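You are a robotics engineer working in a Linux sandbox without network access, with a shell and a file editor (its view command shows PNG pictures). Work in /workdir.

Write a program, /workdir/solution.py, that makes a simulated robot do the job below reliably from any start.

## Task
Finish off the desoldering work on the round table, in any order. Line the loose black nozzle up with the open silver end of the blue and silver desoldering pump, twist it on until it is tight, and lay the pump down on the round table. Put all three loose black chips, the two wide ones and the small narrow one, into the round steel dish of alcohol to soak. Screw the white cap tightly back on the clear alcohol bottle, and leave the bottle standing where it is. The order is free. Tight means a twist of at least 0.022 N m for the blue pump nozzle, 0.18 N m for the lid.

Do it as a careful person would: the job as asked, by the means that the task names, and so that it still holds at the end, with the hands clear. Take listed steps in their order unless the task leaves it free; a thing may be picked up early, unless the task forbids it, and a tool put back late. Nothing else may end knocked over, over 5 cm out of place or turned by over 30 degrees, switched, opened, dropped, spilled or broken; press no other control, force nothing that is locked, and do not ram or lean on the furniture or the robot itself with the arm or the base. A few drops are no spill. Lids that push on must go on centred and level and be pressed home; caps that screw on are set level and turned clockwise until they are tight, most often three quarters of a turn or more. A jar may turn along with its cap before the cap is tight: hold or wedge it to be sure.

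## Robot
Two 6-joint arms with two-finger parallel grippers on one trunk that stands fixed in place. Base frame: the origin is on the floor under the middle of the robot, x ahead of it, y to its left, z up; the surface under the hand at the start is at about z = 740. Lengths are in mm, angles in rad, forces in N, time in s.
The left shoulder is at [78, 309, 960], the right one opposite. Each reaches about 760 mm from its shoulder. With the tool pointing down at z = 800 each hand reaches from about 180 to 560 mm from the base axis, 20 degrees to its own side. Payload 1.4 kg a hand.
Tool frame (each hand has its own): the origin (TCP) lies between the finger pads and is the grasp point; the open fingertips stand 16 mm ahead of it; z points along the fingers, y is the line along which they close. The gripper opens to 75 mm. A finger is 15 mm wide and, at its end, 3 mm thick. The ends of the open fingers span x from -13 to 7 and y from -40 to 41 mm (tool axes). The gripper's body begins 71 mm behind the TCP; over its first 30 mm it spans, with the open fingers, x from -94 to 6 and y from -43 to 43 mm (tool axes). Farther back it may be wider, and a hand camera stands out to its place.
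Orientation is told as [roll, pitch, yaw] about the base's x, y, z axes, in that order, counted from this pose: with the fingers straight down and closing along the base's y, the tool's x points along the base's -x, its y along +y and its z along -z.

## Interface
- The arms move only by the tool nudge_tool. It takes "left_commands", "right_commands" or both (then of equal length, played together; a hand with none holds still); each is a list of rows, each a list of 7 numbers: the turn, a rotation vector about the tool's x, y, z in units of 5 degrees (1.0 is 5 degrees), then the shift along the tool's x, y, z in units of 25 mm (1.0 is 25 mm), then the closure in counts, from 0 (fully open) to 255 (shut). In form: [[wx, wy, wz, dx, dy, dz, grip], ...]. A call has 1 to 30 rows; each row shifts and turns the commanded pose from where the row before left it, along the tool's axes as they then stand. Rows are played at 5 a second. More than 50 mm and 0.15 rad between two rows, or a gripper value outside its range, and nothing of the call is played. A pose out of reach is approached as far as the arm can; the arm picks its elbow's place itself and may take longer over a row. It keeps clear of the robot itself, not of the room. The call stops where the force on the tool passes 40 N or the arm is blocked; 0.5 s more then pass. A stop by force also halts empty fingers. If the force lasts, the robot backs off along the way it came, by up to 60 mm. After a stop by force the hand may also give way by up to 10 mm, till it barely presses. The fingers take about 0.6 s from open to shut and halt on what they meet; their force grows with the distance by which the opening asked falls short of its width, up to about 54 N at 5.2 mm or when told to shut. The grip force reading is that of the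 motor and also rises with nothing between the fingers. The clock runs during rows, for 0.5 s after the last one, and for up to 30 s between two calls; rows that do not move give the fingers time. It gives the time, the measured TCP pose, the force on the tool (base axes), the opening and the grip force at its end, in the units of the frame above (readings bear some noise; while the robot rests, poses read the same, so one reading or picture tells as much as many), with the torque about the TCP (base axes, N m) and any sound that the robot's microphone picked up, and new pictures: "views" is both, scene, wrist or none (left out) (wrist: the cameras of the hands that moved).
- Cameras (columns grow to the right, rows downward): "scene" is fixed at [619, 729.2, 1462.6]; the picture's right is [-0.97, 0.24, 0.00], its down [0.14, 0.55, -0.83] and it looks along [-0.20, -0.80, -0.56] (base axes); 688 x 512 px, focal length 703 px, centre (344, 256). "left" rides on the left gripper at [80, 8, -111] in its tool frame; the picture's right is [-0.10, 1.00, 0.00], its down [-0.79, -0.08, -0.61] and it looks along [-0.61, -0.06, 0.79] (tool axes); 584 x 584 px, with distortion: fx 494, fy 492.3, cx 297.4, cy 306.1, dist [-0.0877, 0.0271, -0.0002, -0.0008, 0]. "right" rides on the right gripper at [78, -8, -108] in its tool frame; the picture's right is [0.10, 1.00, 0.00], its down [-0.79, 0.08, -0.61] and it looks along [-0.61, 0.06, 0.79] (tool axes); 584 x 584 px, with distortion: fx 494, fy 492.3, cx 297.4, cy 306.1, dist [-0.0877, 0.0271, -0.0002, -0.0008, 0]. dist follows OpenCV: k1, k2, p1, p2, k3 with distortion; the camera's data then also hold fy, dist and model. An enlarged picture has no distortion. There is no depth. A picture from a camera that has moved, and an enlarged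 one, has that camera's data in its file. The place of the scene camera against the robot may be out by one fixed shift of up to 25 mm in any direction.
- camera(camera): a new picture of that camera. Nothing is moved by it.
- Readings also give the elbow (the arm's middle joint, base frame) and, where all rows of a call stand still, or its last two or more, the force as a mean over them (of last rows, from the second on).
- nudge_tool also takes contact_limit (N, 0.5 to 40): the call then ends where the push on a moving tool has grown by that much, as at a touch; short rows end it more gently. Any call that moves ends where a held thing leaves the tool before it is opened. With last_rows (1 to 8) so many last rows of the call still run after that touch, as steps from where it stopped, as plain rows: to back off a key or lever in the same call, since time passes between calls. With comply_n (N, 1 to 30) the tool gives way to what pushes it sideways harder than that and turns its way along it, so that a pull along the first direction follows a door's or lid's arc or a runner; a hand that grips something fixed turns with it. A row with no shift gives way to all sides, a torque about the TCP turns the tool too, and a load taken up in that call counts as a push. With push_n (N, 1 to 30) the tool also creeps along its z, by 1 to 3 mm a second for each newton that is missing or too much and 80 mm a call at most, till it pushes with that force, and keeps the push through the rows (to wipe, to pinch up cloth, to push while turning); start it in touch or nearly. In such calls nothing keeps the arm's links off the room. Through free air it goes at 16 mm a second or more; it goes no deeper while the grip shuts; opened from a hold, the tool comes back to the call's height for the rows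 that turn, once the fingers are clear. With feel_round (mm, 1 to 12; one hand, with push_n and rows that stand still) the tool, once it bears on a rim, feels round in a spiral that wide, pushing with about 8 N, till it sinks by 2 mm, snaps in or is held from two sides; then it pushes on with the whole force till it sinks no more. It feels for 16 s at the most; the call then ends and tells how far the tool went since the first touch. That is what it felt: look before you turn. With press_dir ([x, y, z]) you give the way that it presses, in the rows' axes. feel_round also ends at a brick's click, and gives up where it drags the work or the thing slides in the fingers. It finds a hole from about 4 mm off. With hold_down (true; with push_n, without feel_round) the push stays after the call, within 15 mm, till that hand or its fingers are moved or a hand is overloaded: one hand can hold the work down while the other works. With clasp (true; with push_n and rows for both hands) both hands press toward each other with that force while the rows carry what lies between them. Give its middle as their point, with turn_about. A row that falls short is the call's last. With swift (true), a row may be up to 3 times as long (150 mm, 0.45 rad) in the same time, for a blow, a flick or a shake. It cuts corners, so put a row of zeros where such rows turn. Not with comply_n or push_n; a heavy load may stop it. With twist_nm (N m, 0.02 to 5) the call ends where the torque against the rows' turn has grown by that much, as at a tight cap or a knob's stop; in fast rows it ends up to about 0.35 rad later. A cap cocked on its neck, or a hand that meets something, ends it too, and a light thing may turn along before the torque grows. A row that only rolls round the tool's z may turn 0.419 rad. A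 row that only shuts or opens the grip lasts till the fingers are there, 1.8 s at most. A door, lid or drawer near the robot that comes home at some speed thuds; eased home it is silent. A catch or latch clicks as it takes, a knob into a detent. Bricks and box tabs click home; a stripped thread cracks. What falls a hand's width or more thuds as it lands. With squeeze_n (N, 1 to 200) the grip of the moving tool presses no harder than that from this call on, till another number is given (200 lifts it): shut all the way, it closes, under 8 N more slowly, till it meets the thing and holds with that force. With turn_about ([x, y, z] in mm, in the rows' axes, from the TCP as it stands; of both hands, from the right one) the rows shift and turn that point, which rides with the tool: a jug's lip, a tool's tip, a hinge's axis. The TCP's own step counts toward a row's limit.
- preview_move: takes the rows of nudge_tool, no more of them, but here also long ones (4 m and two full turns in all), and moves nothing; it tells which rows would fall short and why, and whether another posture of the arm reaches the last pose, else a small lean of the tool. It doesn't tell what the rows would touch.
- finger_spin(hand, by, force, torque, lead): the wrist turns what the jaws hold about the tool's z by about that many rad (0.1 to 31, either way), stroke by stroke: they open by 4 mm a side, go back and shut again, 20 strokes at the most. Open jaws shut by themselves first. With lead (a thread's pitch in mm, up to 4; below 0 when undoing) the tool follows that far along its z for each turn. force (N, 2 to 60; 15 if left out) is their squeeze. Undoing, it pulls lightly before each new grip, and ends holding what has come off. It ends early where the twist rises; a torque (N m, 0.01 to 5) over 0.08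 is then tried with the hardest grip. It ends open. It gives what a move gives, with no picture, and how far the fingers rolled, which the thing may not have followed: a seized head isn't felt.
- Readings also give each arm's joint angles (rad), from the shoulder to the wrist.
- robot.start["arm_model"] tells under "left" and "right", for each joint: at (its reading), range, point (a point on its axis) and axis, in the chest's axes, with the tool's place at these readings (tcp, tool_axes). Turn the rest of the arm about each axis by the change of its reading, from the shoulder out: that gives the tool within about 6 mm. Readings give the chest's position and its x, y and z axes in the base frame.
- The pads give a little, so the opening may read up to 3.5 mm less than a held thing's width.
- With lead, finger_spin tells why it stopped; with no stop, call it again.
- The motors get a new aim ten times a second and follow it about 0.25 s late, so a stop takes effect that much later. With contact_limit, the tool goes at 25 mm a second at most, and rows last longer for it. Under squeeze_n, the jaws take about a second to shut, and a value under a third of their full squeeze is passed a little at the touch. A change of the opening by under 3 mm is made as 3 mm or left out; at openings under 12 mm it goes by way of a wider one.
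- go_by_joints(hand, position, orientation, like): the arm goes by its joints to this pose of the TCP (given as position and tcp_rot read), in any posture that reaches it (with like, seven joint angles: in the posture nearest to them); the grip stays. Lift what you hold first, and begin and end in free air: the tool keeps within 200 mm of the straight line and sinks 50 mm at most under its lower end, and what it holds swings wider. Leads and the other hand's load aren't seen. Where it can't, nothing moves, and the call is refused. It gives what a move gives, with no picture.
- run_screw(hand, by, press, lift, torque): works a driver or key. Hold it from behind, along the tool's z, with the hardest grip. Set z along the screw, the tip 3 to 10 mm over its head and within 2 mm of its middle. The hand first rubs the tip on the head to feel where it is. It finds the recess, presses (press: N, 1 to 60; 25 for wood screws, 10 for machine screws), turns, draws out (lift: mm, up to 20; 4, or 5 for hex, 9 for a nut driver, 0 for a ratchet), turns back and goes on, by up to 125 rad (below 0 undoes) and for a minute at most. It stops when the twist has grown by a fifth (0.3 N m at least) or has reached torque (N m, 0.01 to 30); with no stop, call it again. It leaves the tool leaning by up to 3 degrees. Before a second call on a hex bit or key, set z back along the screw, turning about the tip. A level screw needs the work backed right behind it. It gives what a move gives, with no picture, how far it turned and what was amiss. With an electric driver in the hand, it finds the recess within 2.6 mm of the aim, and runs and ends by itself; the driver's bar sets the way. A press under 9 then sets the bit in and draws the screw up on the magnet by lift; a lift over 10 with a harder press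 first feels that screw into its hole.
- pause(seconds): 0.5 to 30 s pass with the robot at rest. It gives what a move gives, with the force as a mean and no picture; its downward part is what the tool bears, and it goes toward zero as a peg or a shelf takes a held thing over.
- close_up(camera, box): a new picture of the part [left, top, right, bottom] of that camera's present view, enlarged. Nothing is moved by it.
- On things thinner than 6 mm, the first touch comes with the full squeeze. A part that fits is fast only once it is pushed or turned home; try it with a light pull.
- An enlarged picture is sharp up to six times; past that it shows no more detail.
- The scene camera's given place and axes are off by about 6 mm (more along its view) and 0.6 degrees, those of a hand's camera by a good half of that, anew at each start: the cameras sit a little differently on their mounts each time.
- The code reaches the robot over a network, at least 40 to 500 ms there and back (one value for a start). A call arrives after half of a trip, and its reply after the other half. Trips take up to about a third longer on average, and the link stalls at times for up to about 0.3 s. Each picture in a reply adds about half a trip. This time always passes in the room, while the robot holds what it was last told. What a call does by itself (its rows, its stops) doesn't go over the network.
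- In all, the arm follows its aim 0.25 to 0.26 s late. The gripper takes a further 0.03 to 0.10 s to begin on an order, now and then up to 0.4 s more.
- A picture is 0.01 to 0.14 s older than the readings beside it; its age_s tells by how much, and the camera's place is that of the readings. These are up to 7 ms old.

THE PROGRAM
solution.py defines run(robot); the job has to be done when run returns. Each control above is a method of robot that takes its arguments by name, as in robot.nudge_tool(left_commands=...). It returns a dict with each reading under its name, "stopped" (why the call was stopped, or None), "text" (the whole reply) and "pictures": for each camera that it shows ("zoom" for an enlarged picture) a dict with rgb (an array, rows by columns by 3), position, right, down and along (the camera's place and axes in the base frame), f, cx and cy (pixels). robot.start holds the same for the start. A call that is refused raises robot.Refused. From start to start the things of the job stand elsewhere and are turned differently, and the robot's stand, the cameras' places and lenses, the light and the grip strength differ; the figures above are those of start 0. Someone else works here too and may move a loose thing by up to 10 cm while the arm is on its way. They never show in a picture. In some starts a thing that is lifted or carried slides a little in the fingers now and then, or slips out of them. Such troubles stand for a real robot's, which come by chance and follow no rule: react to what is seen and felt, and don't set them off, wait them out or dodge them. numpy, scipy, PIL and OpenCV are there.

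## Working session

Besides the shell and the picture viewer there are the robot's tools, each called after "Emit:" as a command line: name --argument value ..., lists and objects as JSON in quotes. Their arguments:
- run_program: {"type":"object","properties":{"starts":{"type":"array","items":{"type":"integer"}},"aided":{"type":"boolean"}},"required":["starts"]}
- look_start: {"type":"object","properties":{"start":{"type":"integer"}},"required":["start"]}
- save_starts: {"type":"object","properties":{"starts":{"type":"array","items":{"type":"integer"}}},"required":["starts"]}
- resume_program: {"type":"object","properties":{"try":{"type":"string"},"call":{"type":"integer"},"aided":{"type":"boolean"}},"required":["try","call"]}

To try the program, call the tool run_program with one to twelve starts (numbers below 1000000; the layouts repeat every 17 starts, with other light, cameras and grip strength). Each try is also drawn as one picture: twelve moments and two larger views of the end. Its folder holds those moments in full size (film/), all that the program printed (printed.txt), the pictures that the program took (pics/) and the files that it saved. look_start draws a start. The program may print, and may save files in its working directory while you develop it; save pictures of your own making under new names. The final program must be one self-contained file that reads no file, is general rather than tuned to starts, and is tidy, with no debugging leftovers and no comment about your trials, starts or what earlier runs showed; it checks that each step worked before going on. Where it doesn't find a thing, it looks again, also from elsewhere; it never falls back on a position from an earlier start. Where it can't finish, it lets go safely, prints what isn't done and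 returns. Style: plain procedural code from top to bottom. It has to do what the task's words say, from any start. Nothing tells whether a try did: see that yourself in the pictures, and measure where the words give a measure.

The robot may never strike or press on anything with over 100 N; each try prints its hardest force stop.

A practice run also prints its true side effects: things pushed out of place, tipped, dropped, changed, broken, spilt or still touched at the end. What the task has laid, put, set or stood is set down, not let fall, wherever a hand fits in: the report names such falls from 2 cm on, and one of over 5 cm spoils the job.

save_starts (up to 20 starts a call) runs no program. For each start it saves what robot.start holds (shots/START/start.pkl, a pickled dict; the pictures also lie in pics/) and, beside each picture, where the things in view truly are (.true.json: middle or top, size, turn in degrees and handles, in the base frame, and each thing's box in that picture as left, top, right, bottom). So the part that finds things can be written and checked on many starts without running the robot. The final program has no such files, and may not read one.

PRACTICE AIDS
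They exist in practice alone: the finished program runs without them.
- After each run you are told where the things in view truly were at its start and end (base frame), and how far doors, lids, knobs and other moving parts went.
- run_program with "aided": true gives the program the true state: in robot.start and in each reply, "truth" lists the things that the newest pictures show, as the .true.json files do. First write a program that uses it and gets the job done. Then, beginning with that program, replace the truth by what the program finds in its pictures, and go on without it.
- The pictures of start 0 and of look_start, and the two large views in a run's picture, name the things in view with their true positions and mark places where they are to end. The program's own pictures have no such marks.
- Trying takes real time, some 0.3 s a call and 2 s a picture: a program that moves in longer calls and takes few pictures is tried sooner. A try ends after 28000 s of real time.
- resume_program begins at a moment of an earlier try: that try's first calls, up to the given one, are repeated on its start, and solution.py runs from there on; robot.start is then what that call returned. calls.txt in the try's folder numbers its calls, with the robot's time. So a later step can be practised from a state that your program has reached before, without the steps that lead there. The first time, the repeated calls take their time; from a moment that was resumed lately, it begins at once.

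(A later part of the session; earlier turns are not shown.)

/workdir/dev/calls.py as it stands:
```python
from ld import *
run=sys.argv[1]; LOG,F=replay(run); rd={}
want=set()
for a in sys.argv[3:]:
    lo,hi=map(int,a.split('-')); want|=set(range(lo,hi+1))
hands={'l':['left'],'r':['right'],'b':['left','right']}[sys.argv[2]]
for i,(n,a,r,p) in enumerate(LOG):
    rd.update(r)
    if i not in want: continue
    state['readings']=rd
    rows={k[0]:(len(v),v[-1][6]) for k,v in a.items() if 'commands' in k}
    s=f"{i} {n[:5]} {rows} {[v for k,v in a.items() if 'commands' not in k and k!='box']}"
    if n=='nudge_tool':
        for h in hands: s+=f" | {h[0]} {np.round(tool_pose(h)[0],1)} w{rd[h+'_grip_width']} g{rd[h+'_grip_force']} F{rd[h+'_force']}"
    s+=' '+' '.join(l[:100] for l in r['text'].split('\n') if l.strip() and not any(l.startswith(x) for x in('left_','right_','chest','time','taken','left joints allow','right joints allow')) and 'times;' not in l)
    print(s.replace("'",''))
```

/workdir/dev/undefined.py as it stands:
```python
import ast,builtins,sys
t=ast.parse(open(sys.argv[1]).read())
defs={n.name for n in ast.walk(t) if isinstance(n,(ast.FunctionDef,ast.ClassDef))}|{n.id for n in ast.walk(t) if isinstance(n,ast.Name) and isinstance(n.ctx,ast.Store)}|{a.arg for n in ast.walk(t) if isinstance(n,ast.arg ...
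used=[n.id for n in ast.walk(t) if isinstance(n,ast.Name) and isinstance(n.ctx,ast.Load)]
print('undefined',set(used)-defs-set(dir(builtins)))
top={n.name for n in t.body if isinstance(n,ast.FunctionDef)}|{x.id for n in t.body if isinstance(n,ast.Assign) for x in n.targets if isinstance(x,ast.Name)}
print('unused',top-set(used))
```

```bash
cd /workdir/dev; cat p/n_nozzle.py p/o_chips.py p/p_run.py p/y_log.py; cat build.sh tr.sh
```

```text
# ---------------------------------------------------------------- the nozzle

NOZZLE_LEAN = 0.19                 # with this lean the wrist alone turns the fingertips about the upright
NOZZLE_TWIST = 0.05
MOUTH_HEIGHT = 206.0
NOZZLE_HOLD = hold_of(NOZZLE_LEAN, [1.5, 0, 16.5])


def upright_pose(hand, mouth, roll):
    """The pose in which a hand holds the pump upright with its silver end at a point."""
    rotation = attitude(bearing(hand, mouth) + roll, np.pi / 2)
    return mouth - rotation @ [PUMP_GRIP - PUMP_HALF, 0, 8], rotation


def holder_points():
    """Points all over a hand and the pump in it, in its tool frame."""
    return np.vstack([hand_points(35), list(product((-50, 0, 50, 115), (-12, 12), (-4, 20)))])


def plan_meeting(holder, turner):
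    """Where the pump's mouth is to be held for the other hand to turn in long strokes, and the holder's roll."""
    base, reaches = arms[turner]["points"][0], np.arange(280, 441, 20)
    strokes = [np.subtract(*stroke_range(turner, at_height(base + [reach, 0, 0], MOUTH_HEIGHT), NOZZLE_LEAN)) for reach in reaches]
    points, options = holder_points(), []
    for x, y, roll in product(np.arange(300, 461, 20), np.arange(-200, 201, 20), (-0.3, 0.0, 0.3)):
        mouth = at_height((x, y), MOUTH_HEIGHT)
        stroke = np.interp(norm((mouth - base)[:2]), reaches, strokes, 0, 0)
        position, rotation = upright_pose(holder, mouth, roll)
        if stroke > 1.5 and posture(holder, position, rotation, 0.12) is not None:
            free = room(placed_at(points, position, rotation), obstacles())
            options.append((3 * max(28 - free, 0) + max(100 - edge_room(mouth), 0) + 15 * max(3 - stroke, 0) + 10 * abs(roll), x, y, roll))
    if not options:
        raise Trouble("there is no room to hold the pump upright")
    _, x, y, roll = min(options)
    return at_height((x, y), MOUTH_HEIGHT), roll


def wait_aside(hand, begin, end):
    """Carry the nozzle to a place over the table that is well off the other hand's way between two poses."""
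    holder = other_than(hand)
    way = np.linspace(posture(holder, *begin), posture(holder, *end), 8)
    swept = cKDTree(np.vstack([placed_at(holder_points(), *true_chain(holder, q)[:2]) for q in way])[:, :2])
    options = []
    for angle, inset, lean in product(np.arange(36) * np.pi / 18, (60, 40, 20, -40), (0.2, 0.4)):
        position = at_height(state["table"] + (TABLE_RADIUS - inset) * heading(angle), 90)
        rotation = attitude(bearing(hand, position), lean)
        points = placed_at(hand_and_load(hand), position, rotation)
        if posture(hand, position, rotation) is not None and room(points, obstacles()) > 15:
            options.append((4 * min(swept.query(points[:, :2])[0].min(), 58) + inset - 20 * lean, position, rotation))
    if not options:
        raise Trouble("there is no room to wait with the nozzle")
    travel(hand, *max(options, key=lambda option: option[0])[1:])


def find_mouth(turner, mouth, yaws):
    """The middle and the axis of the upright pump's mouth, with or without the nozzle on it, from three sides."""
    top, shape = (0.0, SHAPES["mouth"]) if arms[turner]["held"] else (4.67, SHAPES["nozzle"] + SHAPES["mouth"][1:])
    zooms = []
    for yaw in yaws:
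        travel(turner, *aligned(NOZZLE_HOLD, yaw, mouth + 32 * UP))
        zooms.append(zoom_on(look(turner), mouth, 35))
    heights = mouth[2] - TABLE_Z + np.arange(-12, 13, 2.0)
    found = [(*find_rings(zooms, [(height + top, 9.5)], mouth, 12, 0.6), height) for height in heights]
    place, _, height = max(found, key=lambda entry: entry[1])
    mouth, axis, agree = fit_round(zooms, shape, at_height(place, height), UP, np.array([2, 2, 2, 0.1]))
    if agree < 0.55:
        raise Trouble("the pump's mouth was not found")
    return mouth, axis


def mouth_of(holder):
    """Where the mouth of the held pump is, and its axis, by the holder's readings."""
    position, rotation = tool_pose(holder)
    pump = arms[holder]["held"]
    return position + rotation @ pump["mouth"], rotation @ pump["bore"]


def note_mouth(holder, mouth, axis):
    position, rotation = tool_pose(holder)
    arms[holder]["held"].update(mouth=(mouth - position) @ rotation, bore=axis @ rotation)


def start_thread(holder, turner, nozzle, yaw):
    """Set the nozzle on the mouth and turn it until a light pull shows that the thread has taken."""
    for depth in (3, 5, 5, 7):
        mouth, axis = mouth_of(holder)
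        line(turner, *aligned(nozzle, yaw_of(turner), mouth + 20 * axis, axis))
        twist(turner, nozzle, mouth + 20 * axis, axis, yaw)
        view = look(turner)
        measure_hold(turner, view, nozzle, 1.0)
        mouth, axis, agree = fit_round([zoom_on(view, mouth, 35)], SHAPES["mouth"], mouth, axis, np.array([2, 2, 0.5, 0.02]))
        if agree < 0.5:
            raise Trouble("the pump's mouth is not where it was")
        note_mouth(holder, mouth, axis)
        line(turner, *aligned(nozzle, yaw, mouth + 5 * axis, axis), 5)
        settle(turner, *aligned(nozzle, yaw, mouth + 3 * axis, axis), 1.0)
        line(turner, *aligned(nozzle, yaw, mouth - depth * axis, axis), 2, touching=True)
        twist(turner, nozzle, mouth - depth * axis, axis, yaw - 1.4, NOZZLE_TWIST)
        line(turner, *aligned(nozzle, yaw_of(turner), mouth + 9 * axis, axis), 4, touching=True)
        if (foot_of(turner, nozzle) - mouth_of(holder)[0]) @ axis < 3.5:
            line(turner, *aligned(nozzle, yaw_of(turner), mouth, axis), 4, touching=True)
            return
    raise Trouble("the nozzle's thread does not take")


def grip_nozzle_on_pump(holder, turner, yaw):
    """Bring the open fingers round the nozzle on the pump at a yaw, and shut them; lower down if they slide off."""
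    for lower in (0.0, 1.5, 3.0):
        mouth, axis = mouth_of(holder)
        twist(turner, NOZZLE_HOLD, mouth + 3 * axis, axis, yaw)
        zoom = zoom_on(look(turner), mouth, 35)
        foot, axis, agree = fit_round([zoom], SHAPES["nozzle"], mouth, axis, np.array([2, 2, 0.5, 0.02]))
        if agree < 0.6:
            raise Trouble("the nozzle is not on the pump")
        settle(turner, *aligned(NOZZLE_HOLD, yaw, foot - lower * axis, axis), 1.0)
        set_grip(turner, 0, GRIPS["nozzle"][2])
        if abs(opening(turner) - GRIPS["nozzle"][0] + 0.7) < 2:
            return foot - lower * axis, axis
        set_grip(turner, 40)
    raise Trouble("the fingers missed the nozzle on the pump")


def screw_on_nozzle():
    """Hold the pump upright in one hand and screw the nozzle on with the other, until a fresh grip cannot move it."""
    pump = thing_of("pump")
    way = best_way(pump, [(20 * abs(skew), (hand, np.pi + skew, 0.0)) for hand in HANDS for skew in (0, -0.12, 0.12, -0.24, 0.24)])
    holder, turner = way[0], other_than(way[0])
    mouth, roll = plan_meeting(holder, turner)
    upright = upright_pose(holder, mouth, roll)
    if on_table("nozzle"):
        pick_up(thing_of("nozzle"), best_way(thing_of("nozzle"), any_yaw(turner, NOZZLE_LEAN)))
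        wait_aside(turner, grasp_pose(pump, way), upright)
    pick_up(pump, way)
    travel(holder, *upright)
    settle(holder, *upright, 2.0, 3)
    first, last = stroke_range(turner, mouth, NOZZLE_LEAN)
    note_mouth(holder, *find_mouth(turner, mouth, np.linspace(last + 0.4, first, 3)))
    nozzle = arms[turner]["held"]
    if nozzle:
        start_thread(holder, turner, nozzle, first)
        arms[turner]["held"] = None
        twist(turner, nozzle, *mouth_of(holder), last, NOZZLE_TWIST)
    set_grip(turner, 40)
    for _ in range(int(10 / (first - last)) + 3):
        foot, axis = grip_nozzle_on_pump(holder, turner, first)
        tight = tightening_stroke(turner, NOZZLE_HOLD, foot, axis, (first, last), NOZZLE_TWIST, 0.35)
        set_grip(turner, 40)
        if tight:
            break
    draw_back(turner, 45)
    park(turner)
    set_down(holder)
    if not tight:
        raise Trouble("the nozzle did not get tight")
    state["sought"].remove("nozzle")


# ---------------------------------------------------------------- the chips

DISH_INNER = 41.0
DISH_FLOOR = 3.5
CHIP_OUTLINES = {"wide chip": (15.5, -17.5, 11.0), "narrow chip": (9.5, -4.0, 4.0)}    # half length, least and most y


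def chip_points(chip):
    half, low, high = CHIP_OUTLINES[chip["kind"]]
    along, across = heading(chip["yaw"]), heading(chip["yaw"] + np.pi / 2)
    return np.array([chip["place"] + x * along + y * across
                     for x, y in product(np.linspace(-half, half, 7), np.linspace(low, high, 7))])


def way_for_chip(chip, dish):
    """The best way to take a chip, by its ends if there is room, with a hand that also reaches the dish."""
    sides = [(0, -np.pi / 2), (0, np.pi / 2)] + ([(12, 0.0), (12, np.pi)] if chip["kind"] == "narrow chip" else [])
    leans = (-0.2, 0.0, 0.25, 0.4, 0.55, 0.7)
    return best_way(chip, [(cost + 15 * abs(lean - 0.25) + 30 * abs(skew), (hand, yaw + skew, lean))
                           for hand, (cost, yaw), lean, skew in product(HANDS, sides, leans, (0, -0.25, 0.25))
                           if norm((dish["place"] - arms[hand]["points"][0])[:2]) < 490 + 170 * (lean + 0.15)])


def plan_release(hand, chip, dish):
    """A pose low in the dish, clear of its wall, from which the chip comes to lie beside the others.

    Also returns the patch that the chip will cover, counted from the middle of the dish.
    """
    wall = np.array([[*dish["place"][:2], DISH_INNER, *SIZES["dish"]]])
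    in_hand = (chip_points(chip) - chip["place"]) @ grasp_pose(chip, chip["way"])[1] + chip["foot"]
    points = np.vstack([hand_points(chip["width"] + 6), in_hand])
    soaking, others = cKDTree(np.reshape(state["soaking"], (-1, 2))), obstacles(dish)
    spots = [np.zeros(3)] + [radius * heading(angle) for radius in (6, 11, 16, 20, 24) for angle in np.arange(18) * np.pi / 9]
    options = []
    for roll, lean in product(np.linspace(-1.9, 1.9, 15), (-0.1, 0.0, 0.1, 0.25, 0.4, 0.55)):
        rotation = attitude(bearing(hand, dish["place"]) + roll, lean)
        offsets, corners = points @ rotation.T, in_hand @ rotation.T
        middle = np.r_[corners.mean(0)[:2], corners[:, 2].min()]
        if posture(hand, at_height(dish["place"], 70) - middle, rotation, 0.15) is None:
            continue
        low = offsets[offsets[:, 2] < middle[2] + SIZES["dish"][1]]
        for spot in spots:
            patch = (spot + corners - middle)[:, :2]
            overlap = np.mean(soaking.query(patch)[0] < 4)
            for drop in (3.0, 7.0, 11.0):
                position = at_height(dish["place"] + spot, DISH_FLOOR + drop) - middle
                fall = drop + corners[:, 2].mean() - middle[2]
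                cost = 40 * max(4 - room(position + low, wall), 0) + 80 * overlap + 0.04 * fall ** 2 - 0.7 * norm(spot)
                options.append((cost, position, rotation, patch))
    for _, position, rotation, patch in sorted(options, key=lambda option: option[0]):
        if room(placed_at(points, position, rotation), others) > 8 and posture(hand, position + 65 * UP, rotation) is not None:
            return position, rotation, patch
    raise Trouble("the dish cannot be reached")


def check_left_in_dish(hand, dish):
    """Over the dish again: it must still stand where the hand went into it, and the fingers must be empty."""
    sight(hand, dish)
    set_grip(hand, 0, 10)
    if opening(hand) > 3:
        set_grip(hand, opening(hand) + PLAY)
        raise Trouble("the chip clung to the fingers")


def soak_chip(chip, dish):
    """Take a chip off the table and let it go low in the dish."""
    way = way_for_chip(chip, dish)
    hand = way[0]
    park(other_than(hand))
    pick_up(chip, way)
    position, rotation, patch = plan_release(hand, chip, dish)
    before = dish["place"]
    travel(hand, position + 65 * UP, rotation)
    sight(hand, dish)
    position = position + dish["place"] - before
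    settle(hand, position + 50 * UP, rotation, 1.5)
    line(hand, position + 25 * UP, rotation, 8)
    settle(hand, position + 20 * UP, rotation, 1.5, 2)
    line(hand, position + 4 * UP, rotation, 8, touching=True)
    line(hand, position - UP, rotation, 2, touching=True)
    check_arrival(hand, position, 12)
    let_go(hand, chip["width"] + 6)
    state["soaking"].append(patch)
    line(hand, position + 65 * UP, rotation, 10)
    check_left_in_dish(hand, dish)
    state["sought"].remove(chip["kind"])


def soak_chips():
    """Put all the chips that lie on the table into the dish."""
    for chip in [thing for thing in state["things"] if thing["kind"] in CHIP_OUTLINES]:
        soak_chip(chip, thing_of("dish"))
    if len(state["soaking"]) < 3:
        raise Trouble("a chip was not found")


# ---------------------------------------------------------------- the whole job

def clear_hands():
    """Take both hands away, the upper one first, and set down whatever they hold."""
    lower, upper = sorted(HANDS, key=lambda hand: tool_pose(hand)[0][2])
    for hand in HANDS:
        if arms[hand]["grip"] == 255 and not arms[hand]["held"]:
            set_grip(hand, opening(hand) + 15)
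    park(upper)
    for hand in (lower, upper):
        if arms[hand]["held"]:
            set_down(hand)
        park(hand)
        if arms[hand]["grip"]:
            set_grip(hand, 75)


def attempt(name, step):
    """Try a step a few times; after any trouble, clear the hands and look the table over anew."""
    for _ in range(6):
        try:
            if state["unsure"]:
                clear_hands()
                find_all(look_over_table())
                state["unsure"] = False
            step()
            return True
        except (Trouble, state["robot"].Refused) as trouble:
            print(f"Could not {name}: {trouble}.")
            state["unsure"] = True
    print(f"Not done: {name}.")
    return False


def run(robot):
    state.update(sought=list(KINDS), soaking=[], unsure=False)
    find_all(survey(robot))
    for name, step in [("screw the cap on the bottle", close_bottle), ("screw the nozzle on the pump", screw_on_nozzle),
                       ("put the chips into the dish", soak_chips)]:
        if attempt(name, step):
            attempt("take the hands away", clear_hands)
    attempt("take the hands away", clear_hands)


import os, pickle, time, sys, traceback
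np.set_printoptions(precision=1, suppress=True, linewidth=200)
LOG = []; TRACE=open('trace.txt','w'); FITS=[]
def note(*a):
    print(f"[{len(LOG)} {state['readings'].get('time_s')}]",*a,file=TRACE,flush=True)
_call = call
def call(name, **a):
    r = _call(name, **a)
    LOG.append((name, a, {k: v for k, v in r.items() if k != 'pictures'}, r.get('pictures')))
    if r.get('stopped'): note('STOP',r['stopped'][:90])
    for l in r['text'].split('\n'):
        if 'sound' in l or 'hear' in l: note('SOUND',l)
    return r
def dump(extra=None):
    pickle.dump((state['robot'].start, LOG, extra), open('log.pkl', 'wb'))
def tr(*names):
    return [(t['name'][-8:],t.get('centre'),t.get('yaw'),t.get('tilt')) for t in state['readings'].get('truth',[]) if any(t['name'].endswith(n) for n in names)]
def say(tag,hand):
    r=state['readings']; p,R=tool_pose(hand)
    note(tag,p,'F',r[hand+'_force'],r[hand+'_moment'],'w',r[hand+'_grip_width'])
def snap(middle,reach=70): return scene_close_up(np.array(middle,float),reach)
def keep(name='state.pkl'):
    pickle.dump(({k:v for k,v in state.items() if k!='robot'},arms,state['robot'].start),open(name,'wb'))
def restore(robot,path):
    st,ar,start=pickle.load(open(path,'rb')); state.update(st); arms.update(ar); state['robot']=robot; state['readings'].update(robot.start)
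def short(x):
    if isinstance(x,dict): return (x.get('kind'),short(x.get('place')),short(x.get('yaw')),short(x.get('score'))) if 'kind' in x else 'view'
    if isinstance(x,np.ndarray): return str(np.round(x,2 if np.abs(x).max()<=1 else 1).tolist()).replace(' ','') if x.size<=6 else 'M'
    if isinstance(x,(float,np.floating)): return round(float(x),2)
    if isinstance(x,(list,tuple)): return [short(i) for i in x] if len(x)<5 else '...'
    return x
def watch(name,after=None,args=True):
    f=globals()[name]
    def g(*a,**k):
        try: r=f(*a,**k)
        except Exception as e: note(name,'RAISED',repr(e)[:150]); raise
        more=after(r,*a,**k) if after else ''
        if more!='SKIP': note(name,*(str(short(i)).replace("'",'') for i in (a if args else ())),'->',str(short(r)).replace("'",''),more)
        return r
    globals()[name]=g
def fitlog(r,views,shape,origin,axis,spread,*a,**k):
    FITS.append((len(LOG),[{k:v for k,v in w.items() if k not in('tone','free','points','pixels')} for w in views],shape,origin,axis,spread,r)); return f'{shape[0]} d={short(r[0]-origin)}'
watch('fit_round',fitlog,False)
watch('find',lambda r,*a,**k:'',False); watch('refine_flat',lambda r,v,t,*a,**k:f"d={short(r['place']-t['place'])} dyaw={r['yaw']-t['yaw']:.2f}" if len(v)==1 else 'SKIP',False); watch('best_way'); watch('plan_capping',args=False); watch('plan_meeting'); watch('set_down'); watch('stroke_range')
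watch('pick_up',lambda r,t,w:f"w={t['width']} foot={short(t['foot'])}")
watch('twist',lambda r,h,*a,**k:f"{short(list(a[3:]))} F={state['readings'][h+'_force']} Mz={state['readings'][h+'_moment'][2]} off={short(foot_of(h,a[0])-a[1])} yaw={yaw_of(h):.2f} {tr('nozzle','g pump') if a[0]['lean']<.3 else tr('lid','bottle')}" if len(a)>4 else 'SKIP',False)
watch('seat_cap',lambda r,h,c,b,*a:short(foot_of(h,c)-b['place']),False); watch('start_thread',args=False); watch('plan_release',args=False)
watch('plan_tightening',lambda r,b:short([r[0],r[1],r[2]['lean'],r[3:]]),False)
watch('check_left_in_dish',lambda r,*a:tr('chip','dish'),False); watch('wait_aside',lambda r,h,*a:short(tool_pose(h)[0]),False)
_look=look
def look(hand):
    v=_look(hand)
    if 'points' not in v: note('unregistered',hand)
    return v
_hand_view=hand_view
_play=play
def play(hand,path,touching=False,**o):
    if 'twist_nm' in o and 'truth' in state['robot'].start: o['views']='wrist'
    return _play(hand,path,touching,**o)
_find_all=find_all
def find_all(views):
    _find_all(views)
    if not os.path.exists('state.pkl'): keep()
_run=run
def run(robot):
    try: _run(robot)
    except Exception: note(traceback.format_exc()); raise
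    finally: dump(FITS)
_line=line
def line(hand,position,rotation=None,step=15.0,touching=False):
    before=tool_pose(hand)[0]
    _line(hand,position,rotation,step,touching)
    if touching:
        h=arms[hand]['held']; R=tool_pose(hand)[1]
        note('touch',hand,h and h['kind'],'from',short(before-position),'miss',short(tool_pose(hand)[0]-position),'foot',h and short(foot_of(hand,h)),'F',state['readings'][hand+'_force'])
#!/bin/bash
# build.sh experiment.py : parts + logging + experiment -> solution.py
cd /workdir/dev; cat p/[a-w]_*.py p/y_log.py "$@" > ../solution.py; cat p/[a-w]_*.py > sol.py
#!/bin/bash
# tr.sh run [pattern] : compact trace
sed -e 's/\[-\?0\.0,-\?0\.0,1\.0\], //' -e 's/,740\.0\]/]/g' -e 's/,-\?0\.0\]/]/g' -e "s/salvaged//; s/'//g" -e 's/ -> None//' /workdir/runs/$1/trace.txt | grep -E "${2:-.}" | cut -c1-${3:-200}
```

```bash
cd /workdir/dev; ./build.sh; python3 undefined.py sol.py
```

```text
undefined set()
unused set()
```

Emit:
run_program --starts '[118,108,122,113,127,110]' --aided true

```text
start 118: the program ran to its end; ended at 643 s after 433 calls; force stops 0; side effects: none; picture: runs/028_start118/film.png
truly, at the start (base frame, mm): alcohol bottle middle [486.0, 133.0, 806.0], turned 60.0 degrees; salvaged KVM3618T driver chip middle [589.0, -141.0, 742.0], turned -146.0 degrees; wash dish middle [513.0, -82.0, 763.0], turned 52.0 degrees; salvaged KVM3618 driver chip middle [538.0, -263.0, 742.0], turned -148.0 degrees; logic chip middle [467.0, -138.0, 743.0], turned -42.0 degrees; blue desoldering pump middle [454.0, -14.0, 750.0], turned -52.0 degrees; round table top [601.0, -35.0, 740.0], turned -45.0 degrees; blue pump nozzle middle [403.0, -120.0, 753.0], turned -45.0 degrees; blue pump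 release button middle [466.0, -6.0, 761.0], slid to -0.0 (shut 0.0, open 2.0); lid middle [361.0, 35.0, 748.0], turned -45.0 degrees; blue pump plunger middle [505.0, 24.0, 753.0], slid to -0.0 (shut 0.0, open 26.0); blue soldering iron middle [694.0, -232.0, 755.0], turned -97.0 degrees
truly, at the end (base frame, mm): alcohol bottle middle [487.0, 133.0, 806.0], turned 60.0 degrees; wash dish middle [513.0, -82.0, 763.0], turned 52.0 degrees; logic chip middle [520.0, -56.0, 747.0], turned -179.0 degrees; blue desoldering pump middle [456.0, 15.0, 750.0], turned -52.0 degrees; round table top [601.0, -35.0, 740.0], turned -45.0 degrees
truly, parts that move: blue pump release button slides from 0 (shut) to 2 (open) mm: -0 at the start, -0 to -0 on the way, -0 at the end; blue pump plunger slides from 0 (shut) to 26 (open) mm: -0 at the start, -0 to -0 on the way, -0 at the end; green pump plunger slides from 0 (shut) to 26 (open) mm: -0 at the start, -0 to -0 on the way, -0 at the end

start 108: the program ran to its end; ended at 603 s after 372 calls; force stops 0; side effects: none; picture: runs/028_start108/film.png
truly, at the start (base frame, mm): alcohol bottle middle [415.0, 195.0, 806.0], turned 32.0 degrees; salvaged KVM3618T driver chip middle [455.0, -132.0, 742.0], turned -43.0 degrees; wash dish middle [467.0, -13.0, 763.0], turned 3.0 degrees; salvaged KVM3618 driver chip middle [489.0, -215.0, 742.0], turned -8.0 degrees; logic chip middle [374.0, -97.0, 743.0], turned -66.0 degrees; blue desoldering pump middle [384.0, 56.0, 750.0], turned -52.0 degrees; round table top [530.0, 36.0, 740.0], turned -45.0 degrees; blue pump nozzle middle [332.0, -49.0, 753.0], turned -45.0 degrees; blue pump release button middle [395.0, 65.0, 761.0], slid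 to -0.0 (shut 0.0, open 2.0); lid middle [290.0, 106.0, 748.0], turned -45.0 degrees; blue pump plunger middle [434.0, 95.0, 753.0], slid to -0.0 (shut 0.0, open 26.0); blue soldering iron middle [624.0, -161.0, 755.0], turned -97.0 degrees; white pocket screwdriver middle [650.0, -39.0, 746.0], turned 174.0 degrees
truly, at the end (base frame, mm): alcohol bottle middle [417.0, 191.0, 806.0], turned 33.0 degrees; wash dish middle [467.0, -13.0, 763.0], turned 3.0 degrees; logic chip middle [495.0, -3.0, 748.0], turned -67.0 degrees; blue desoldering pump middle [385.0, 60.0, 750.0], turned -54.0 degrees; round table top [530.0, 36.0, 740.0], turned -45.0 degrees; lid middle [417.0, 191.0, 868.0], turned 38.0 degrees
truly, parts that move: blue pump release button slides from 0 (shut) to 2 (open) mm: -0 at the start, -0 to -0 on the way, -0 at the end; blue pump plunger slides from 0 (shut) to 26 (open) mm: -0 at the start, -0 to -0 on the way, -0 at the end

start 122: the program ran to its end; ended at 760 s after 378 calls; force stops 0; side effects: none; picture: runs/028_start122/film.png
truly, at the start (base frame, mm): alcohol bottle middle [450.0, 205.0, 806.0], turned -102.0 degrees; salvaged KVM3618T driver chip middle [406.0, -97.0, 742.0], turned -119.0 degrees; wash dish middle [465.0, 6.0, 763.0], turned 49.0 degrees; salvaged KVM3618 driver chip middle [482.0, -188.0, 742.0], turned -61.0 degrees; logic chip middle [454.0, -115.0, 743.0], turned 163.0 degrees; blue desoldering pump middle [384.0, 56.0, 750.0], turned -52.0 degrees; round table top [530.0, 35.0, 740.0], turned -45.0 degrees; blue pump nozzle middle [332.0, -49.0, 753.0], turned -45.0 degrees; blue pump release button middle [395.0, 65.0, 761.0], slid to -0.0 (shut 0.0, open 2.0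); lid middle [290.0, 106.0, 748.0], turned -45.0 degrees; blue pump plunger middle [434.0, 95.0, 753.0], slid to -0.0 (shut 0.0, open 26.0)
truly, at the end (base frame, mm): alcohol bottle middle [449.0, 202.0, 806.0], turned -109.0 degrees; wash dish middle [465.0, 6.0, 763.0], turned 49.0 degrees; salvaged KVM3618 driver chip middle [461.0, 22.0, 749.0], turned -164.0 degrees; blue desoldering pump middle [384.0, 60.0, 750.0], turned -55.0 degrees; round table top [530.0, 35.0, 740.0], turned -45.0 degrees; lid middle [449.0, 202.0, 868.0], turned 22.0 degrees
truly, parts that move: blue pump release button slides from 0 (shut) to 2 (open) mm: -0 at the start, -0 to -0 on the way, -0 at the end; blue pump plunger slides from 0 (shut) to 26 (open) mm: -0 at the start, -0 to -0 on the way, -0 at the end

start 113: the program ran to its end; ended at 727 s after 397 calls; force stops 0; side effects: none; picture: runs/028_start113/film.png
truly, at the start (base frame, mm): alcohol bottle middle [385.0, 107.0, 806.0], turned -52.0 degrees; salvaged KVM3618T driver chip middle [419.0, -53.0, 742.0], turned 50.0 degrees; wash dish middle [504.0, -76.0, 763.0], turned -157.0 degrees; salvaged KVM3618 driver chip middle [401.0, -125.0, 742.0], turned -158.0 degrees; logic chip middle [334.0, -51.0, 743.0], turned -13.0 degrees; blue desoldering pump middle [419.0, 21.0, 750.0], turned -52.0 degrees; round table top [566.0, 0.0, 740.0], turned -45.0 degrees; blue pump nozzle middle [368.0, -85.0, 753.0], turned -45.0 degrees; lid middle [325.0, 71.0, 748.0], turned -45.0 degrees; blue pump release button middle [430.0, 30.0, 761.0], slid to -0.0 (shut 0.0, open 2.0); blue pump plunger middle [469.0, 60.0, 753.0], slid to -0.0 (shut 0.0, open 26.0); newspaper middle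 [657.0, 100.0, 744.0], its own corners [[498.0, 76.0, 740.0], [524.0, 46.0, 740.0], [722.0, 227.0, 740.0], [697.0, 256.0, 740.0]], 57% lying open; blue soldering iron middle [659.0, -197.0, 755.0], turned -97.0 degrees; white pocket screwdriver middle [686.0, -75.0, 746.0], turned 174.0 degrees
truly, at the end (base frame, mm): alcohol bottle middle [384.0, 105.0, 806.0], turned -53.0 degrees; salvaged KVM3618T driver chip middle [503.0, -61.0, 746.0], turned -172.0 degrees; wash dish middle [504.0, -76.0, 763.0], turned -157.0 degrees; salvaged KVM3618 driver chip middle [515.0, -93.0, 746.0], turned -149.0 degrees; blue desoldering pump middle [482.0, 80.0, 750.0], turned -20.0 degrees; round table top [566.0, 0.0, 740.0], turned -45.0 degrees
truly, parts that move: blue pump release button slides from 0 (shut) to 2 (open) mm: -0 at the start, -0 to -0 on the way, -0 at the end; blue pump plunger slides from 0 (shut) to 26 (open) mm: -0 at the start, -0 to -0 on the way, -0 at the end
Could not screw the nozzle on the pump: the nozzle slipped out of the right hand.

start 127: the program ran to its end; ended at 708 s after 451 calls; force stops 0; side effects: none; picture: runs/028_start127/film.png
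truly, at the start (base frame, mm): alcohol bottle middle [512.0, 118.0, 806.0], turned 123.0 degrees; salvaged KVM3618T driver chip middle [529.0, -233.0, 742.0], turned -76.0 degrees; wash dish middle [587.0, -134.0, 763.0], turned -45.0 degrees; salvaged KVM3618 driver chip middle [582.0, -293.0, 742.0], turned 19.0 degrees; logic chip middle [499.0, -122.0, 743.0], turned -137.0 degrees; blue desoldering pump middle [454.0, -14.0, 750.0], turned -52.0 degrees; round table top [601.0, -35.0, 740.0], turned -45.0 degrees; blue pump nozzle middle [403.0, -120.0, 753.0], turned -45.0 degrees; lid middle [361.0, 35.0, 748.0], turned -45.0 degrees; blue pump plunger middle [505.0, 25.0, 753.0], slid to -0.0 (shut 0.0, open 26.0)
truly, at the end (base frame, mm): alcohol bottle middle [509.0, 113.0, 806.0], turned 121.0 degrees; wash dish middle [587.0, -134.0, 763.0], turned -45.0 degrees; salvaged KVM3618 driver chip middle [593.0, -121.0, 751.0], turned 154.0 degrees; logic chip middle [576.0, -138.0, 749.0], turned -58.0 degrees; blue desoldering pump middle [456.0, -17.0, 750.0], turned -53.0 degrees; round table top [601.0, -35.0, 740.0], turned -45.0 degrees
truly, parts that move: blue pump plunger slides from 0 (shut) to 26 (open) mm: -0 at the start, -0 to -0 on the way, -0 at the end; blue pump release button slides from 0 (shut) to 2 (open) mm: -0 at the start, -0 to -0 on the way, -0 at the end; green pump plunger slides from 0 (shut) to 26 (open) mm: -0 at the start, -0 to -0 on the way, -0 at the end

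start 110: the program ran to its end; ended at 615 s after 375 calls; force stops 0; side effects: none; picture: runs/028_start110/film.png
truly, at the start (base frame, mm): alcohol bottle middle [512.0, 117.0, 806.0], turned 123.0 degrees; salvaged KVM3618T driver chip middle [529.0, -233.0, 742.0], turned -76.0 degrees; wash dish middle [587.0, -134.0, 763.0], turned -45.0 degrees; salvaged KVM3618 driver chip middle [582.0, -293.0, 742.0], turned 19.0 degrees; logic chip middle [499.0, -122.0, 743.0], turned -137.0 degrees; blue desoldering pump middle [454.0, -14.0, 750.0], turned -52.0 degrees; round table top [601.0, -35.0, 740.0], turned -45.0 degrees; blue pump nozzle middle [403.0, -120.0, 753.0], turned -45.0 degrees; blue pump release button middle [466.0, -6.0, 761.0], slid to -0.0 (shut 0.0, open 2.0); lid middle [361.0, 35.0, 748.0], turned -45.0 degrees; blue pump plunger middle [505.0, 24.0, 753.0], slid to -0.0 (shut 0.0, open 26.0)
truly, at the end (base frame, mm): alcohol bottle middle [510.0, 116.0, 806.0], turned 126.0 degrees; wash dish middle [587.0, -134.0, 763.0], turned -45.0 degrees; salvaged KVM3618 driver chip middle [596.0, -121.0, 751.0], turned 139.0 degrees; logic chip middle [574.0, -134.0, 747.0], turned -87.0 degrees; blue desoldering pump middle [457.0, -12.0, 750.0], turned -52.0 degrees; round table top [601.0, -35.0, 740.0], turned -45.0 degrees
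truly, parts that move: blue pump release button slides from 0 (shut) to 2 (open) mm: -0 at the start, -0 to -0 on the way, -0 at the end; blue pump plunger slides from 0 (shut) to 26 (open) mm: -0 at the start, -0 to -0 on the way, -0 at the end; green pump plunger slides from 0 (shut) to 26 (open) mm: -0 at the start, -0 to -0 on the way, -0 at the end; green pump release button slides from 0 (shut) to 2 (open) mm: -0 at the start, -0 to -0 on the way, -0 at the end
```

```bash
cd /workdir/dev; ./tr.sh 028_start113 '.' 220 | grep -v '^\[.*fit_round' | sed -n 20,120p
```

```text
[83 142.9] seat_cap [1.3,-1.5,121.0]
[87 150.6] plan_tightening -> ... [left, 1.2, 1.15, [2.1, 0.7]]
[105 178.2] twist -> False [0.7, 0.33] F=[-3.2, -6.8, 3.2] Mz=0.11 off=[-3.8,-3.1,-3.4] yaw=0.70 [(l bottle, [385.0, 105.0, 807.0], -52.0, 0), (lid, [385.0, 106.0, 871.0], -36.0, 0)]
[113 188.7] twist -> False [0.7, 0.33] F=[-2.8, -5.5, 3.5] Mz=0.12 off=[-2.9,-1.4,-2.0] yaw=0.71 [(l bottle, [386.0, 105.0, 807.0], -52.0, 1), (lid, [386.0, 106.0, 870.0], -116.0, 1)]
[120 198.7] twist -> False [0.7, 0.33] F=[-3.7, -5.9, 2.9] Mz=0.13 off=[-3.3,-0.9,-0.7] yaw=0.72 [(l bottle, [386.0, 105.0, 807.0], -51.0, 1), (lid, [387.0, 106.0, 869.0], 165.0, 1)]
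[127 209.1] STOP stopped in row 6 (right hand): the torque grew by the amount asked; the commanded pose is 
[127 209.1] twist -> True [0.7, 0.33] F=[-2.3, -1.7, -0.4] Mz=-0.13 off=[-5.3,-1.4,-0.8] yaw=1.55 [(l bottle, [383.0, 106.0, 807.0], -53.0, 1), (lid, [383.0, 107.0, 869.0], 134.0, 1)]
[137 218.3] STOP stopped in row 2 (right hand): the torque grew by the amount asked; the commanded pose is 
[137 218.3] twist -> True [0.7, 0.33] F=[-3.4, 0.2, 0.2] Mz=-0.34 off=[-1.3,0.8,-0.6] yaw=2.07 [(l bottle, [383.0, 106.0, 807.0], -53.0, 1), (lid, [382.0, 107.0, 869.0], 137.0, 1)]
[147 240.3] best_way (pump, [419.0,25.0], 0.63, 0.67) ... -> [left, 3.14, 0.0] 
[147 240.3] stroke_range right [340.1,-300.0,946.0] 0.19 -> [1.87, -1.87] 
[147 240.3] stroke_range right [360.1,-300.0,946.0] 0.19 -> [1.73, -1.73] 
[147 240.3] stroke_range right [380.1,-300.0,946.0] 0.19 -> [1.73, -1.73] 
[147 240.3] stroke_range right [400.1,-300.0,946.0] 0.19 -> [1.6, -1.6] 
[147 240.3] stroke_range right [420.1,-300.0,946.0] 0.19 -> [1.47, -1.47] 
[147 240.3] stroke_range right [440.1,-300.0,946.0] 0.19 -> [1.33, -1.33] 
[147 240.3] stroke_range right [460.1,-300.0,946.0] 0.19 -> [1.2, -1.2] 
[147 240.3] stroke_range right [480.1,-300.0,946.0] 0.19 -> [0.8, -0.8] 
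[147 240.3] stroke_range right [500.1,-300.0,946.0] 0.19 -> [0.27, -0.27] 
[147 240.3] plan_meeting left right -> [[420.0,-120.0,946.0], 0.3] 
[147 240.3] best_way (nozzle, [368.3,-81.9], 0.0, 0.95) ... -> [right, 0.79, 0.19] 
[158 254.5] touch right None from [-0.1,0.8,2.9] miss [0.74,-0.04,-0.1] foot None F [0.5, 0.2, 1.6]
[160 257.9] pick_up (nozzle, [369.2,-82.3], 0.0, 0.95) [right, 0.79, 0.19] w=19.4 foot=[1.9,-0.0,17.2]
[162 264.9] wait_aside [599.6,-215.8,832.2]
[167 278.1] refine_flat -> (pump, [416.0,22.0], 0.63, 0.43) d=[-3.0,-3.1] dyaw=0.00
[172 283.5] touch left None from [0.0,0.0,2.7] miss [0.18,0.16,-0.79] foot None F [-3.4, 4.5, 0.7]
[174 286.1] pick_up (pump, [419.0,25.0], 0.63, 0.67) [left, 3.14, 0.0] w=18.0 foot=[28.6,0.0,17.4]
[179 302.4] stroke_range right [420.0,-120.0,946.0] 0.19 -> [1.53, -0.6] 
[204 364.2] touch left pump from [0.4,-0.6,10.0] miss [-0.6,-0.5,2.0] foot [478.6,84.6,739.8] F [0.2, -0.8, 2.5]
[206 366.8] set_down left 
[233 421.8] find -> (dish, [504.4,-72.7], 0.0, 0.68) 
[233 421.8] find -> (bottle, [383.3,106.5], 0.0, 0.5) 
[233 421.8] find -> (pump, [479.4,85.2], 1.23, 0.7) 
[233 421.8] find -> (nozzle, [413.7,-47.0], 0.0, 0.59) 
[233 421.8] find -> (wide chip, [403.9,-125.3], 3.55, 0.84) 
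[233 421.8] find -> (wide chip, [417.2,-49.1], 0.87, 0.8) 
[233 421.8] find -> (narrow chip, [334.9,-49.1], 2.92, 0.94) 
[233 421.8] best_way (pump, [479.4,85.2], 1.23, 0.7) ... -> [left, 3.14, 0.0] 
[233 421.8] stroke_range right [340.1,-300.0,946.0] 0.19 -> [1.87, -1.87] 
[233 421.8] stroke_range right [360.1,-300.0,946.0] 0.19 -> [1.73, -1.73] 
[233 421.8] stroke_range right [380.1,-300.0,946.0] 0.19 -> [1.73, -1.73] 
[233 421.8] stroke_range right [400.1,-300.0,946.0] 0.19 -> [1.6, -1.6] 
[233 421.8] stroke_range right [420.1,-300.0,946.0] 0.19 -> [1.47, -1.47] 
[233 421.8] stroke_range right [440.1,-300.0,946.0] 0.19 -> [1.33, -1.33] 
[233 421.8] stroke_range right [460.1,-300.0,946.0] 0.19 -> [1.2, -1.2] 
[233 421.8] stroke_range right [480.1,-300.0,946.0] 0.19 -> [0.8, -0.8] 
[233 421.8] stroke_range right [500.1,-300.0,946.0] 0.19 -> [0.27, -0.27] 
[233 421.8] plan_meeting left right -> [[420.0,-120.0,946.0], 0.0] 
[237 448.1] refine_flat -> (pump, [476.5,80.3], 1.19, 0.41) d=[-2.9,-4.9] dyaw=-0.04
[247 457.6] touch left None from [-2.3,0.4,3.3] miss [1.2,0.4,2.1] foot None F [-0.7, -0.1, 1.0]
[249 460.2] pick_up (pump, [479.4,85.2], 1.23, 0.7) [left, 3.14, 0.0] w=18.0 foot=[27.5,0.0,19.7]
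[256 479.0] stroke_range right [420.0,-120.0,946.0] 0.19 -> [1.53, -0.6] 
[279 519.5] twist -> False [-0.6, 0.05] F=[0.4, 0.9, 1.3] Mz=0.07 off=[-1.3,1.9,0.6] yaw=-0.60 [(ing pump, [419.0, -126.0, 877.0], 41.0, 1), (p nozzle, [419.0, -124.0, 968.0], -143.0, 1)]
[286 532.9] twist -> False [-0.6, 0.05] F=[4.6, 1.7, 2.5] Mz=0.03 off=[1.3,-1.4,-0.1] yaw=-0.60 [(ing pump, [420.0, -126.0, 880.0], 41.0, 2), (p nozzle, [419.0, -123.0, 970.0], 95.0, 2)]
[293 548.3] STOP stopped in row 18 (right hand): the torque grew by the amount asked; the commanded pose is
[293 548.3] twist -> True [-0.6, 0.05] F=[1.5, 0.6, 1.2] Mz=-0.08 off=[0.4,-2.3,-2.0] yaw=-0.51 [(ing pump, [420.0, -127.0, 881.0], 41.0, 2), (p nozzle, [418.0, -124.0, 970.0], -19.0, 2)]
[300 558.1] STOP stopped in row 3 (right hand): the torque grew by the amount asked; the commanded pose is 
[300 558.1] twist -> True [-0.6, 0.05] F=[-0.4, -0.3, -1.4] Mz=-0.09 off=[1.3,0.8,-1.2] yaw=1.45 [(ing pump, [420.0, -127.0, 880.0], 40.0, 2), (p nozzle, [418.0, -124.0, 970.0], -15.0, 2)]
[315 594.4] touch left pump from [1.5,1.0,7.4] miss [1.3,-2.1,5.2] foot [480.7,81.9,740.4] F [0.5, 0.3, 2.2]
[317 596.7] set_down left 
[320 605.7] best_way (wide chip, [403.9,-125.3], 3.55, 0.84) ... -> [right, -1.57, 0.25] 
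[323 613.8] refine_flat -> (wide chip, [403.9,-125.2], 3.55, 0.73) d=[0.03,0.1] dyaw=0.00
[330 620.6] touch right None from [0.8,0.3,3.8] miss [0.9,0.8,1.1] foot None F [2.4, -0.3, 0.9]
[332 623.7] pick_up (wide chip, [403.9,-125.3], 3.55, 0.84) [right, -1.57, 0.25] w=30.1 foot=[3.0,-0.0,17.2]
[332 623.7] plan_release -> [[513.5,-88.6,773.3], M, M] 
[335 629.9] find -> (dish, [504.7,-73.1], 0.0, 0.61) 
[339 634.5] touch right wide chip from [0.1,-0.8,14.9] miss [0.8,1.0,3.0] foot [517.0,-91.9,763.5] F [0.2, 0.7, 0.8]
[340 636.0] touch right wide chip from [0.8,1.0,8.0] miss [0.4,0.4,2.4] foot [516.7,-92.5,757.9] F [-0.5, 0.0, 1.9]
[343 639.0] find -> (dish, [504.6,-72.9], 0.0, 0.61) 
[344 642.1] check_left_in_dish [(ver chip, [419.0, -53.0, 742.0], 50.0, 0), (ash dish, [504.0, -76.0, 763.0], -157.0, 0), (ver chip, [515.0, -93.0, 746.0], -149.0, 0), (gic chip, [334.0, -51.0, 743.0], -13.0, 0)]
[344 642.1] best_way (wide chip, [417.2,-49.1], 0.87, 0.8) ... -> [right, 1.57, 0.25] 
[348 646.2] refine_flat -> (wide chip, [416.9,-48.8], 0.91, 0.7) d=[-0.27,0.33] dyaw=0.04
[355 652.8] touch right None from [0.2,0.4,3.1] miss [-0.05,-0.14,-0.13] foot None F [-1.6, 0.1, 2.1]
[357 655.9] pick_up (wide chip, [417.2,-49.1], 0.87, 0.8) [right, 1.57, 0.25] w=30.1 foot=[2.4,0.0,17.2]
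[357 655.9] plan_release -> [[502.4,-61.0,769.4], M, M] 
[361 671.0] find -> (dish, [504.8,-72.2], 0.0, 0.64) 
[367 677.4] touch right wide chip from [-1.0,-0.1,16.3] miss [1.2,-0.3,1.9] foot [503.7,-60.0,758.1] F [-2.3, -1.7, 0.9]
[368 678.8] touch right wide chip from [1.2,-0.3,6.9] miss [0.47,0.17,-0.4] foot [503.1,-59.4,750.7] F [2.6, 1.5, -0.1]
[371 681.8] find -> (dish, [504.8,-72.1], 0.0, 0.65) 
[372 684.9] check_left_in_dish [(ver chip, [503.0, -61.0, 746.0], -172.0, 0), (ash dish, [504.0, -76.0, 763.0], -157.0, 0), (ver chip, [515.0, -93.0, 746.0], -149.0, 0), (gic chip, [334.0, -51.0, 743.0], -13.0, 0)]
[372 684.9] best_way (narrow chip, [334.9,-49.1], 2.92, 0.94) ... -> [right, -1.57, 0.25] 
[375 692.9] refine_flat -> (narrow chip, [334.9,-48.9], 2.92, 0.92) d=[0.0,0.29] dyaw=0.00
[380 698.0] touch right None from [-0.1,-0.7,2.5] miss [0.0,-0.29,0.73] foot None F [-0.7, -0.9, 2.2]
[382 701.0] pick_up (narrow chip, [334.9,-49.1], 2.92, 0.94) [right, -1.57, 0.25] w=18.5 foot=[3.0,0.0,17.5]
[382 701.0] plan_release -> [[518.3,-71.6,772.2], M, M] 
[385 707.7] find -> (dish, [503.9,-72.6], 0.0, 0.71) 
[389 712.7] touch right narrow chip from [0.3,-0.3,16.2] miss [-0.3,1.3] foot [523.6,-71.4,759.6] F [0.1, 0.2, 2.6]
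[390 713.9] touch right narrow chip from [-0.3,1.3,5.0] miss [-0.05,-0.24,-0.2] foot [523.8,-72.9,754.5] F [-0.8, 0.4, 2.2]
[393 716.9] find -> (dish, [504.0,-72.6], 0.0, 0.73) 
[394 719.3] check_left_in_dish [(ver chip, [503.0, -61.0, 746.0], -172.0, 0), (ash dish, [504.0, -76.0, 763.0], -157.0, 0), (ver chip, [515.0, -93.0, 746.0], -149.0, 0), (gic chip, [536.0, -75.0, 748.0], -83.0, 90)]
```

View /workdir/runs/028_start113/film.png

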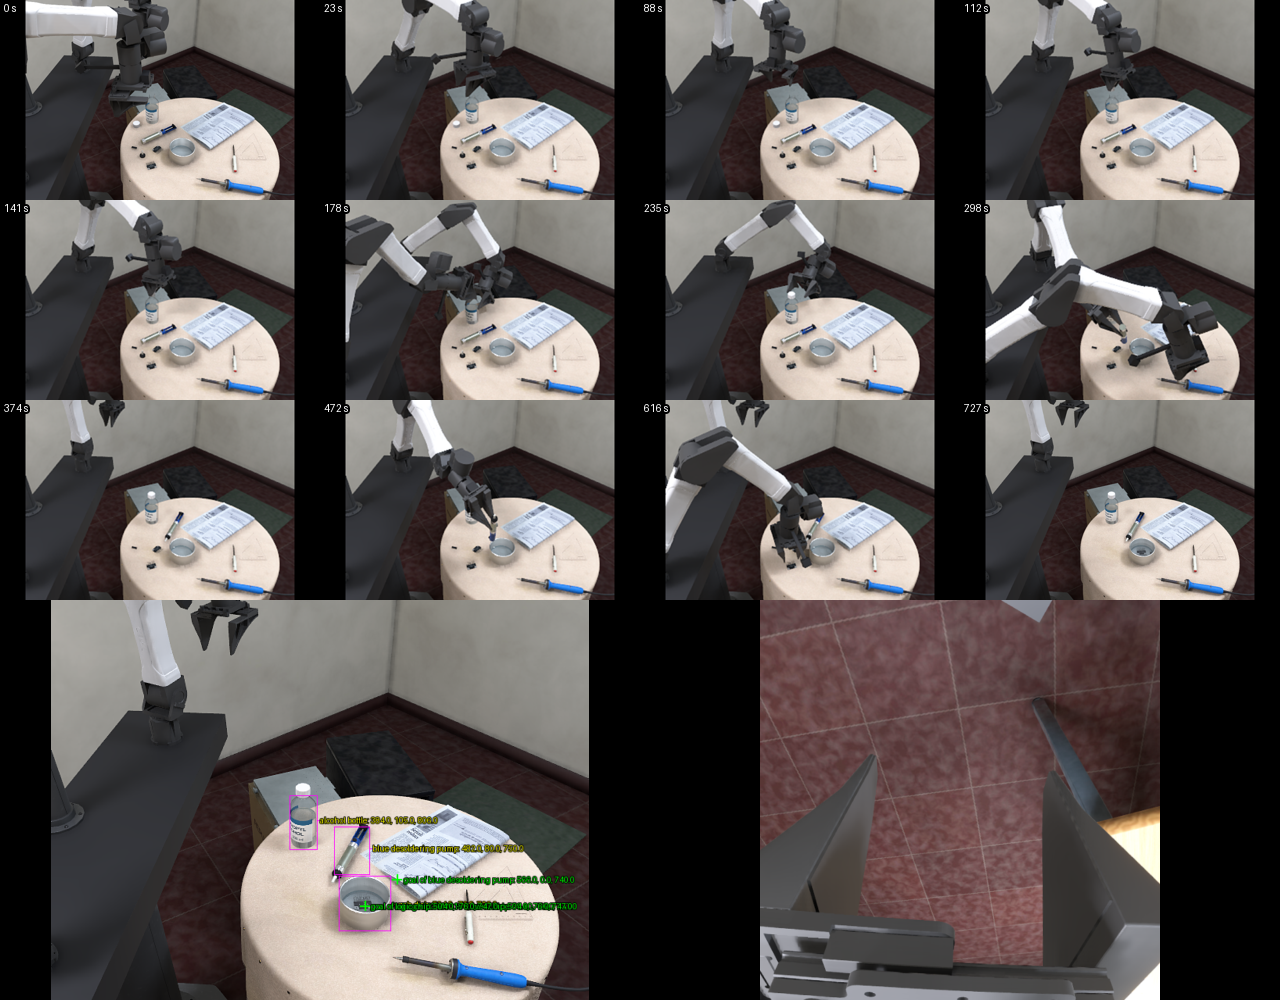

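```bash
cd /workdir/dev; ./tr.sh 028_start113 '^\[(1[89][0-9]|20[0-9]) ' 260; python3 calls.py 028_start113 r 186-200
```

```text
[204 364.2] touch left pump from [0.4,-0.6,10.0] miss [-0.6,-0.5,2.0] foot [478.6,84.6,739.8] F [0.2, -0.8, 2.5]
[206 366.8] set_down left 
186 nudge {r: (2, 255)} [] | r [ 421.2 -121.6  993.6] w19.4 g13.7 F[0.5, -0.1, 0.2] 
187 camer {} [right] 
188 close {} [right] 
189 nudge {r: (2, 255)} [] | r [ 420.8 -122.1 1019.9] w19.4 g13.0 F[-3.2, -1.8, -4.1] 
190 nudge {r: (14, 255)} [] | r [ 417.7 -122.5 1013.4] w19.4 g13.6 F[10.0, 4.0, 3.8] 
191 nudge {r: (2, 255)} [] | r [ 420.  -122.3  995.9] w14.7 g0.1 F[3.0, 2.2, 2.1] 
192 nudge {r: (1, 154)} [200] | r [ 419.9 -122.1  995.6] w30.1 g0.0 F[0.8, 0.1, 1.3] 
193 nudge {r: (2, 154)} [] | r [ 415.2 -121.8 1011.8] w30.1 g0.0 F[0.8, -0.5, -0.2] 
194 nudge {r: (28, 154)} [] | r [ 135.9 -491.3 1014.2] w30.1 g0.1 F[2.2, -1.2, 2.7] 
195 nudge {r: (1, 154)} [] | r [ 135.7 -490.4 1008.6] w30.1 g0.0 F[-2.4, 3.3, -2.0] 
196 nudge {l: (5, 255)} [] | r [ 135.5 -490.7 1008.5] w30.1 g0.0 F[0.3, 1.7, -0.6] 
197 nudge {l: (30, 255)} [] | r [ 135.5 -490.8 1008.5] w30.1 g0.0 F[-0.7, 1.8, -0.6] 
198 nudge {l: (11, 255)} [] | r [ 135.5 -490.8 1008.5] w30.1 g0.0 F[-1.0, 1.4, -0.8] 
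199 nudge {l: (10, 255)} [] | r [ 135.5 -490.8 1008.5] w30.1 g0.1 F[-0.4, 0.9, -0.4] 
200 camer {} [left] 
```

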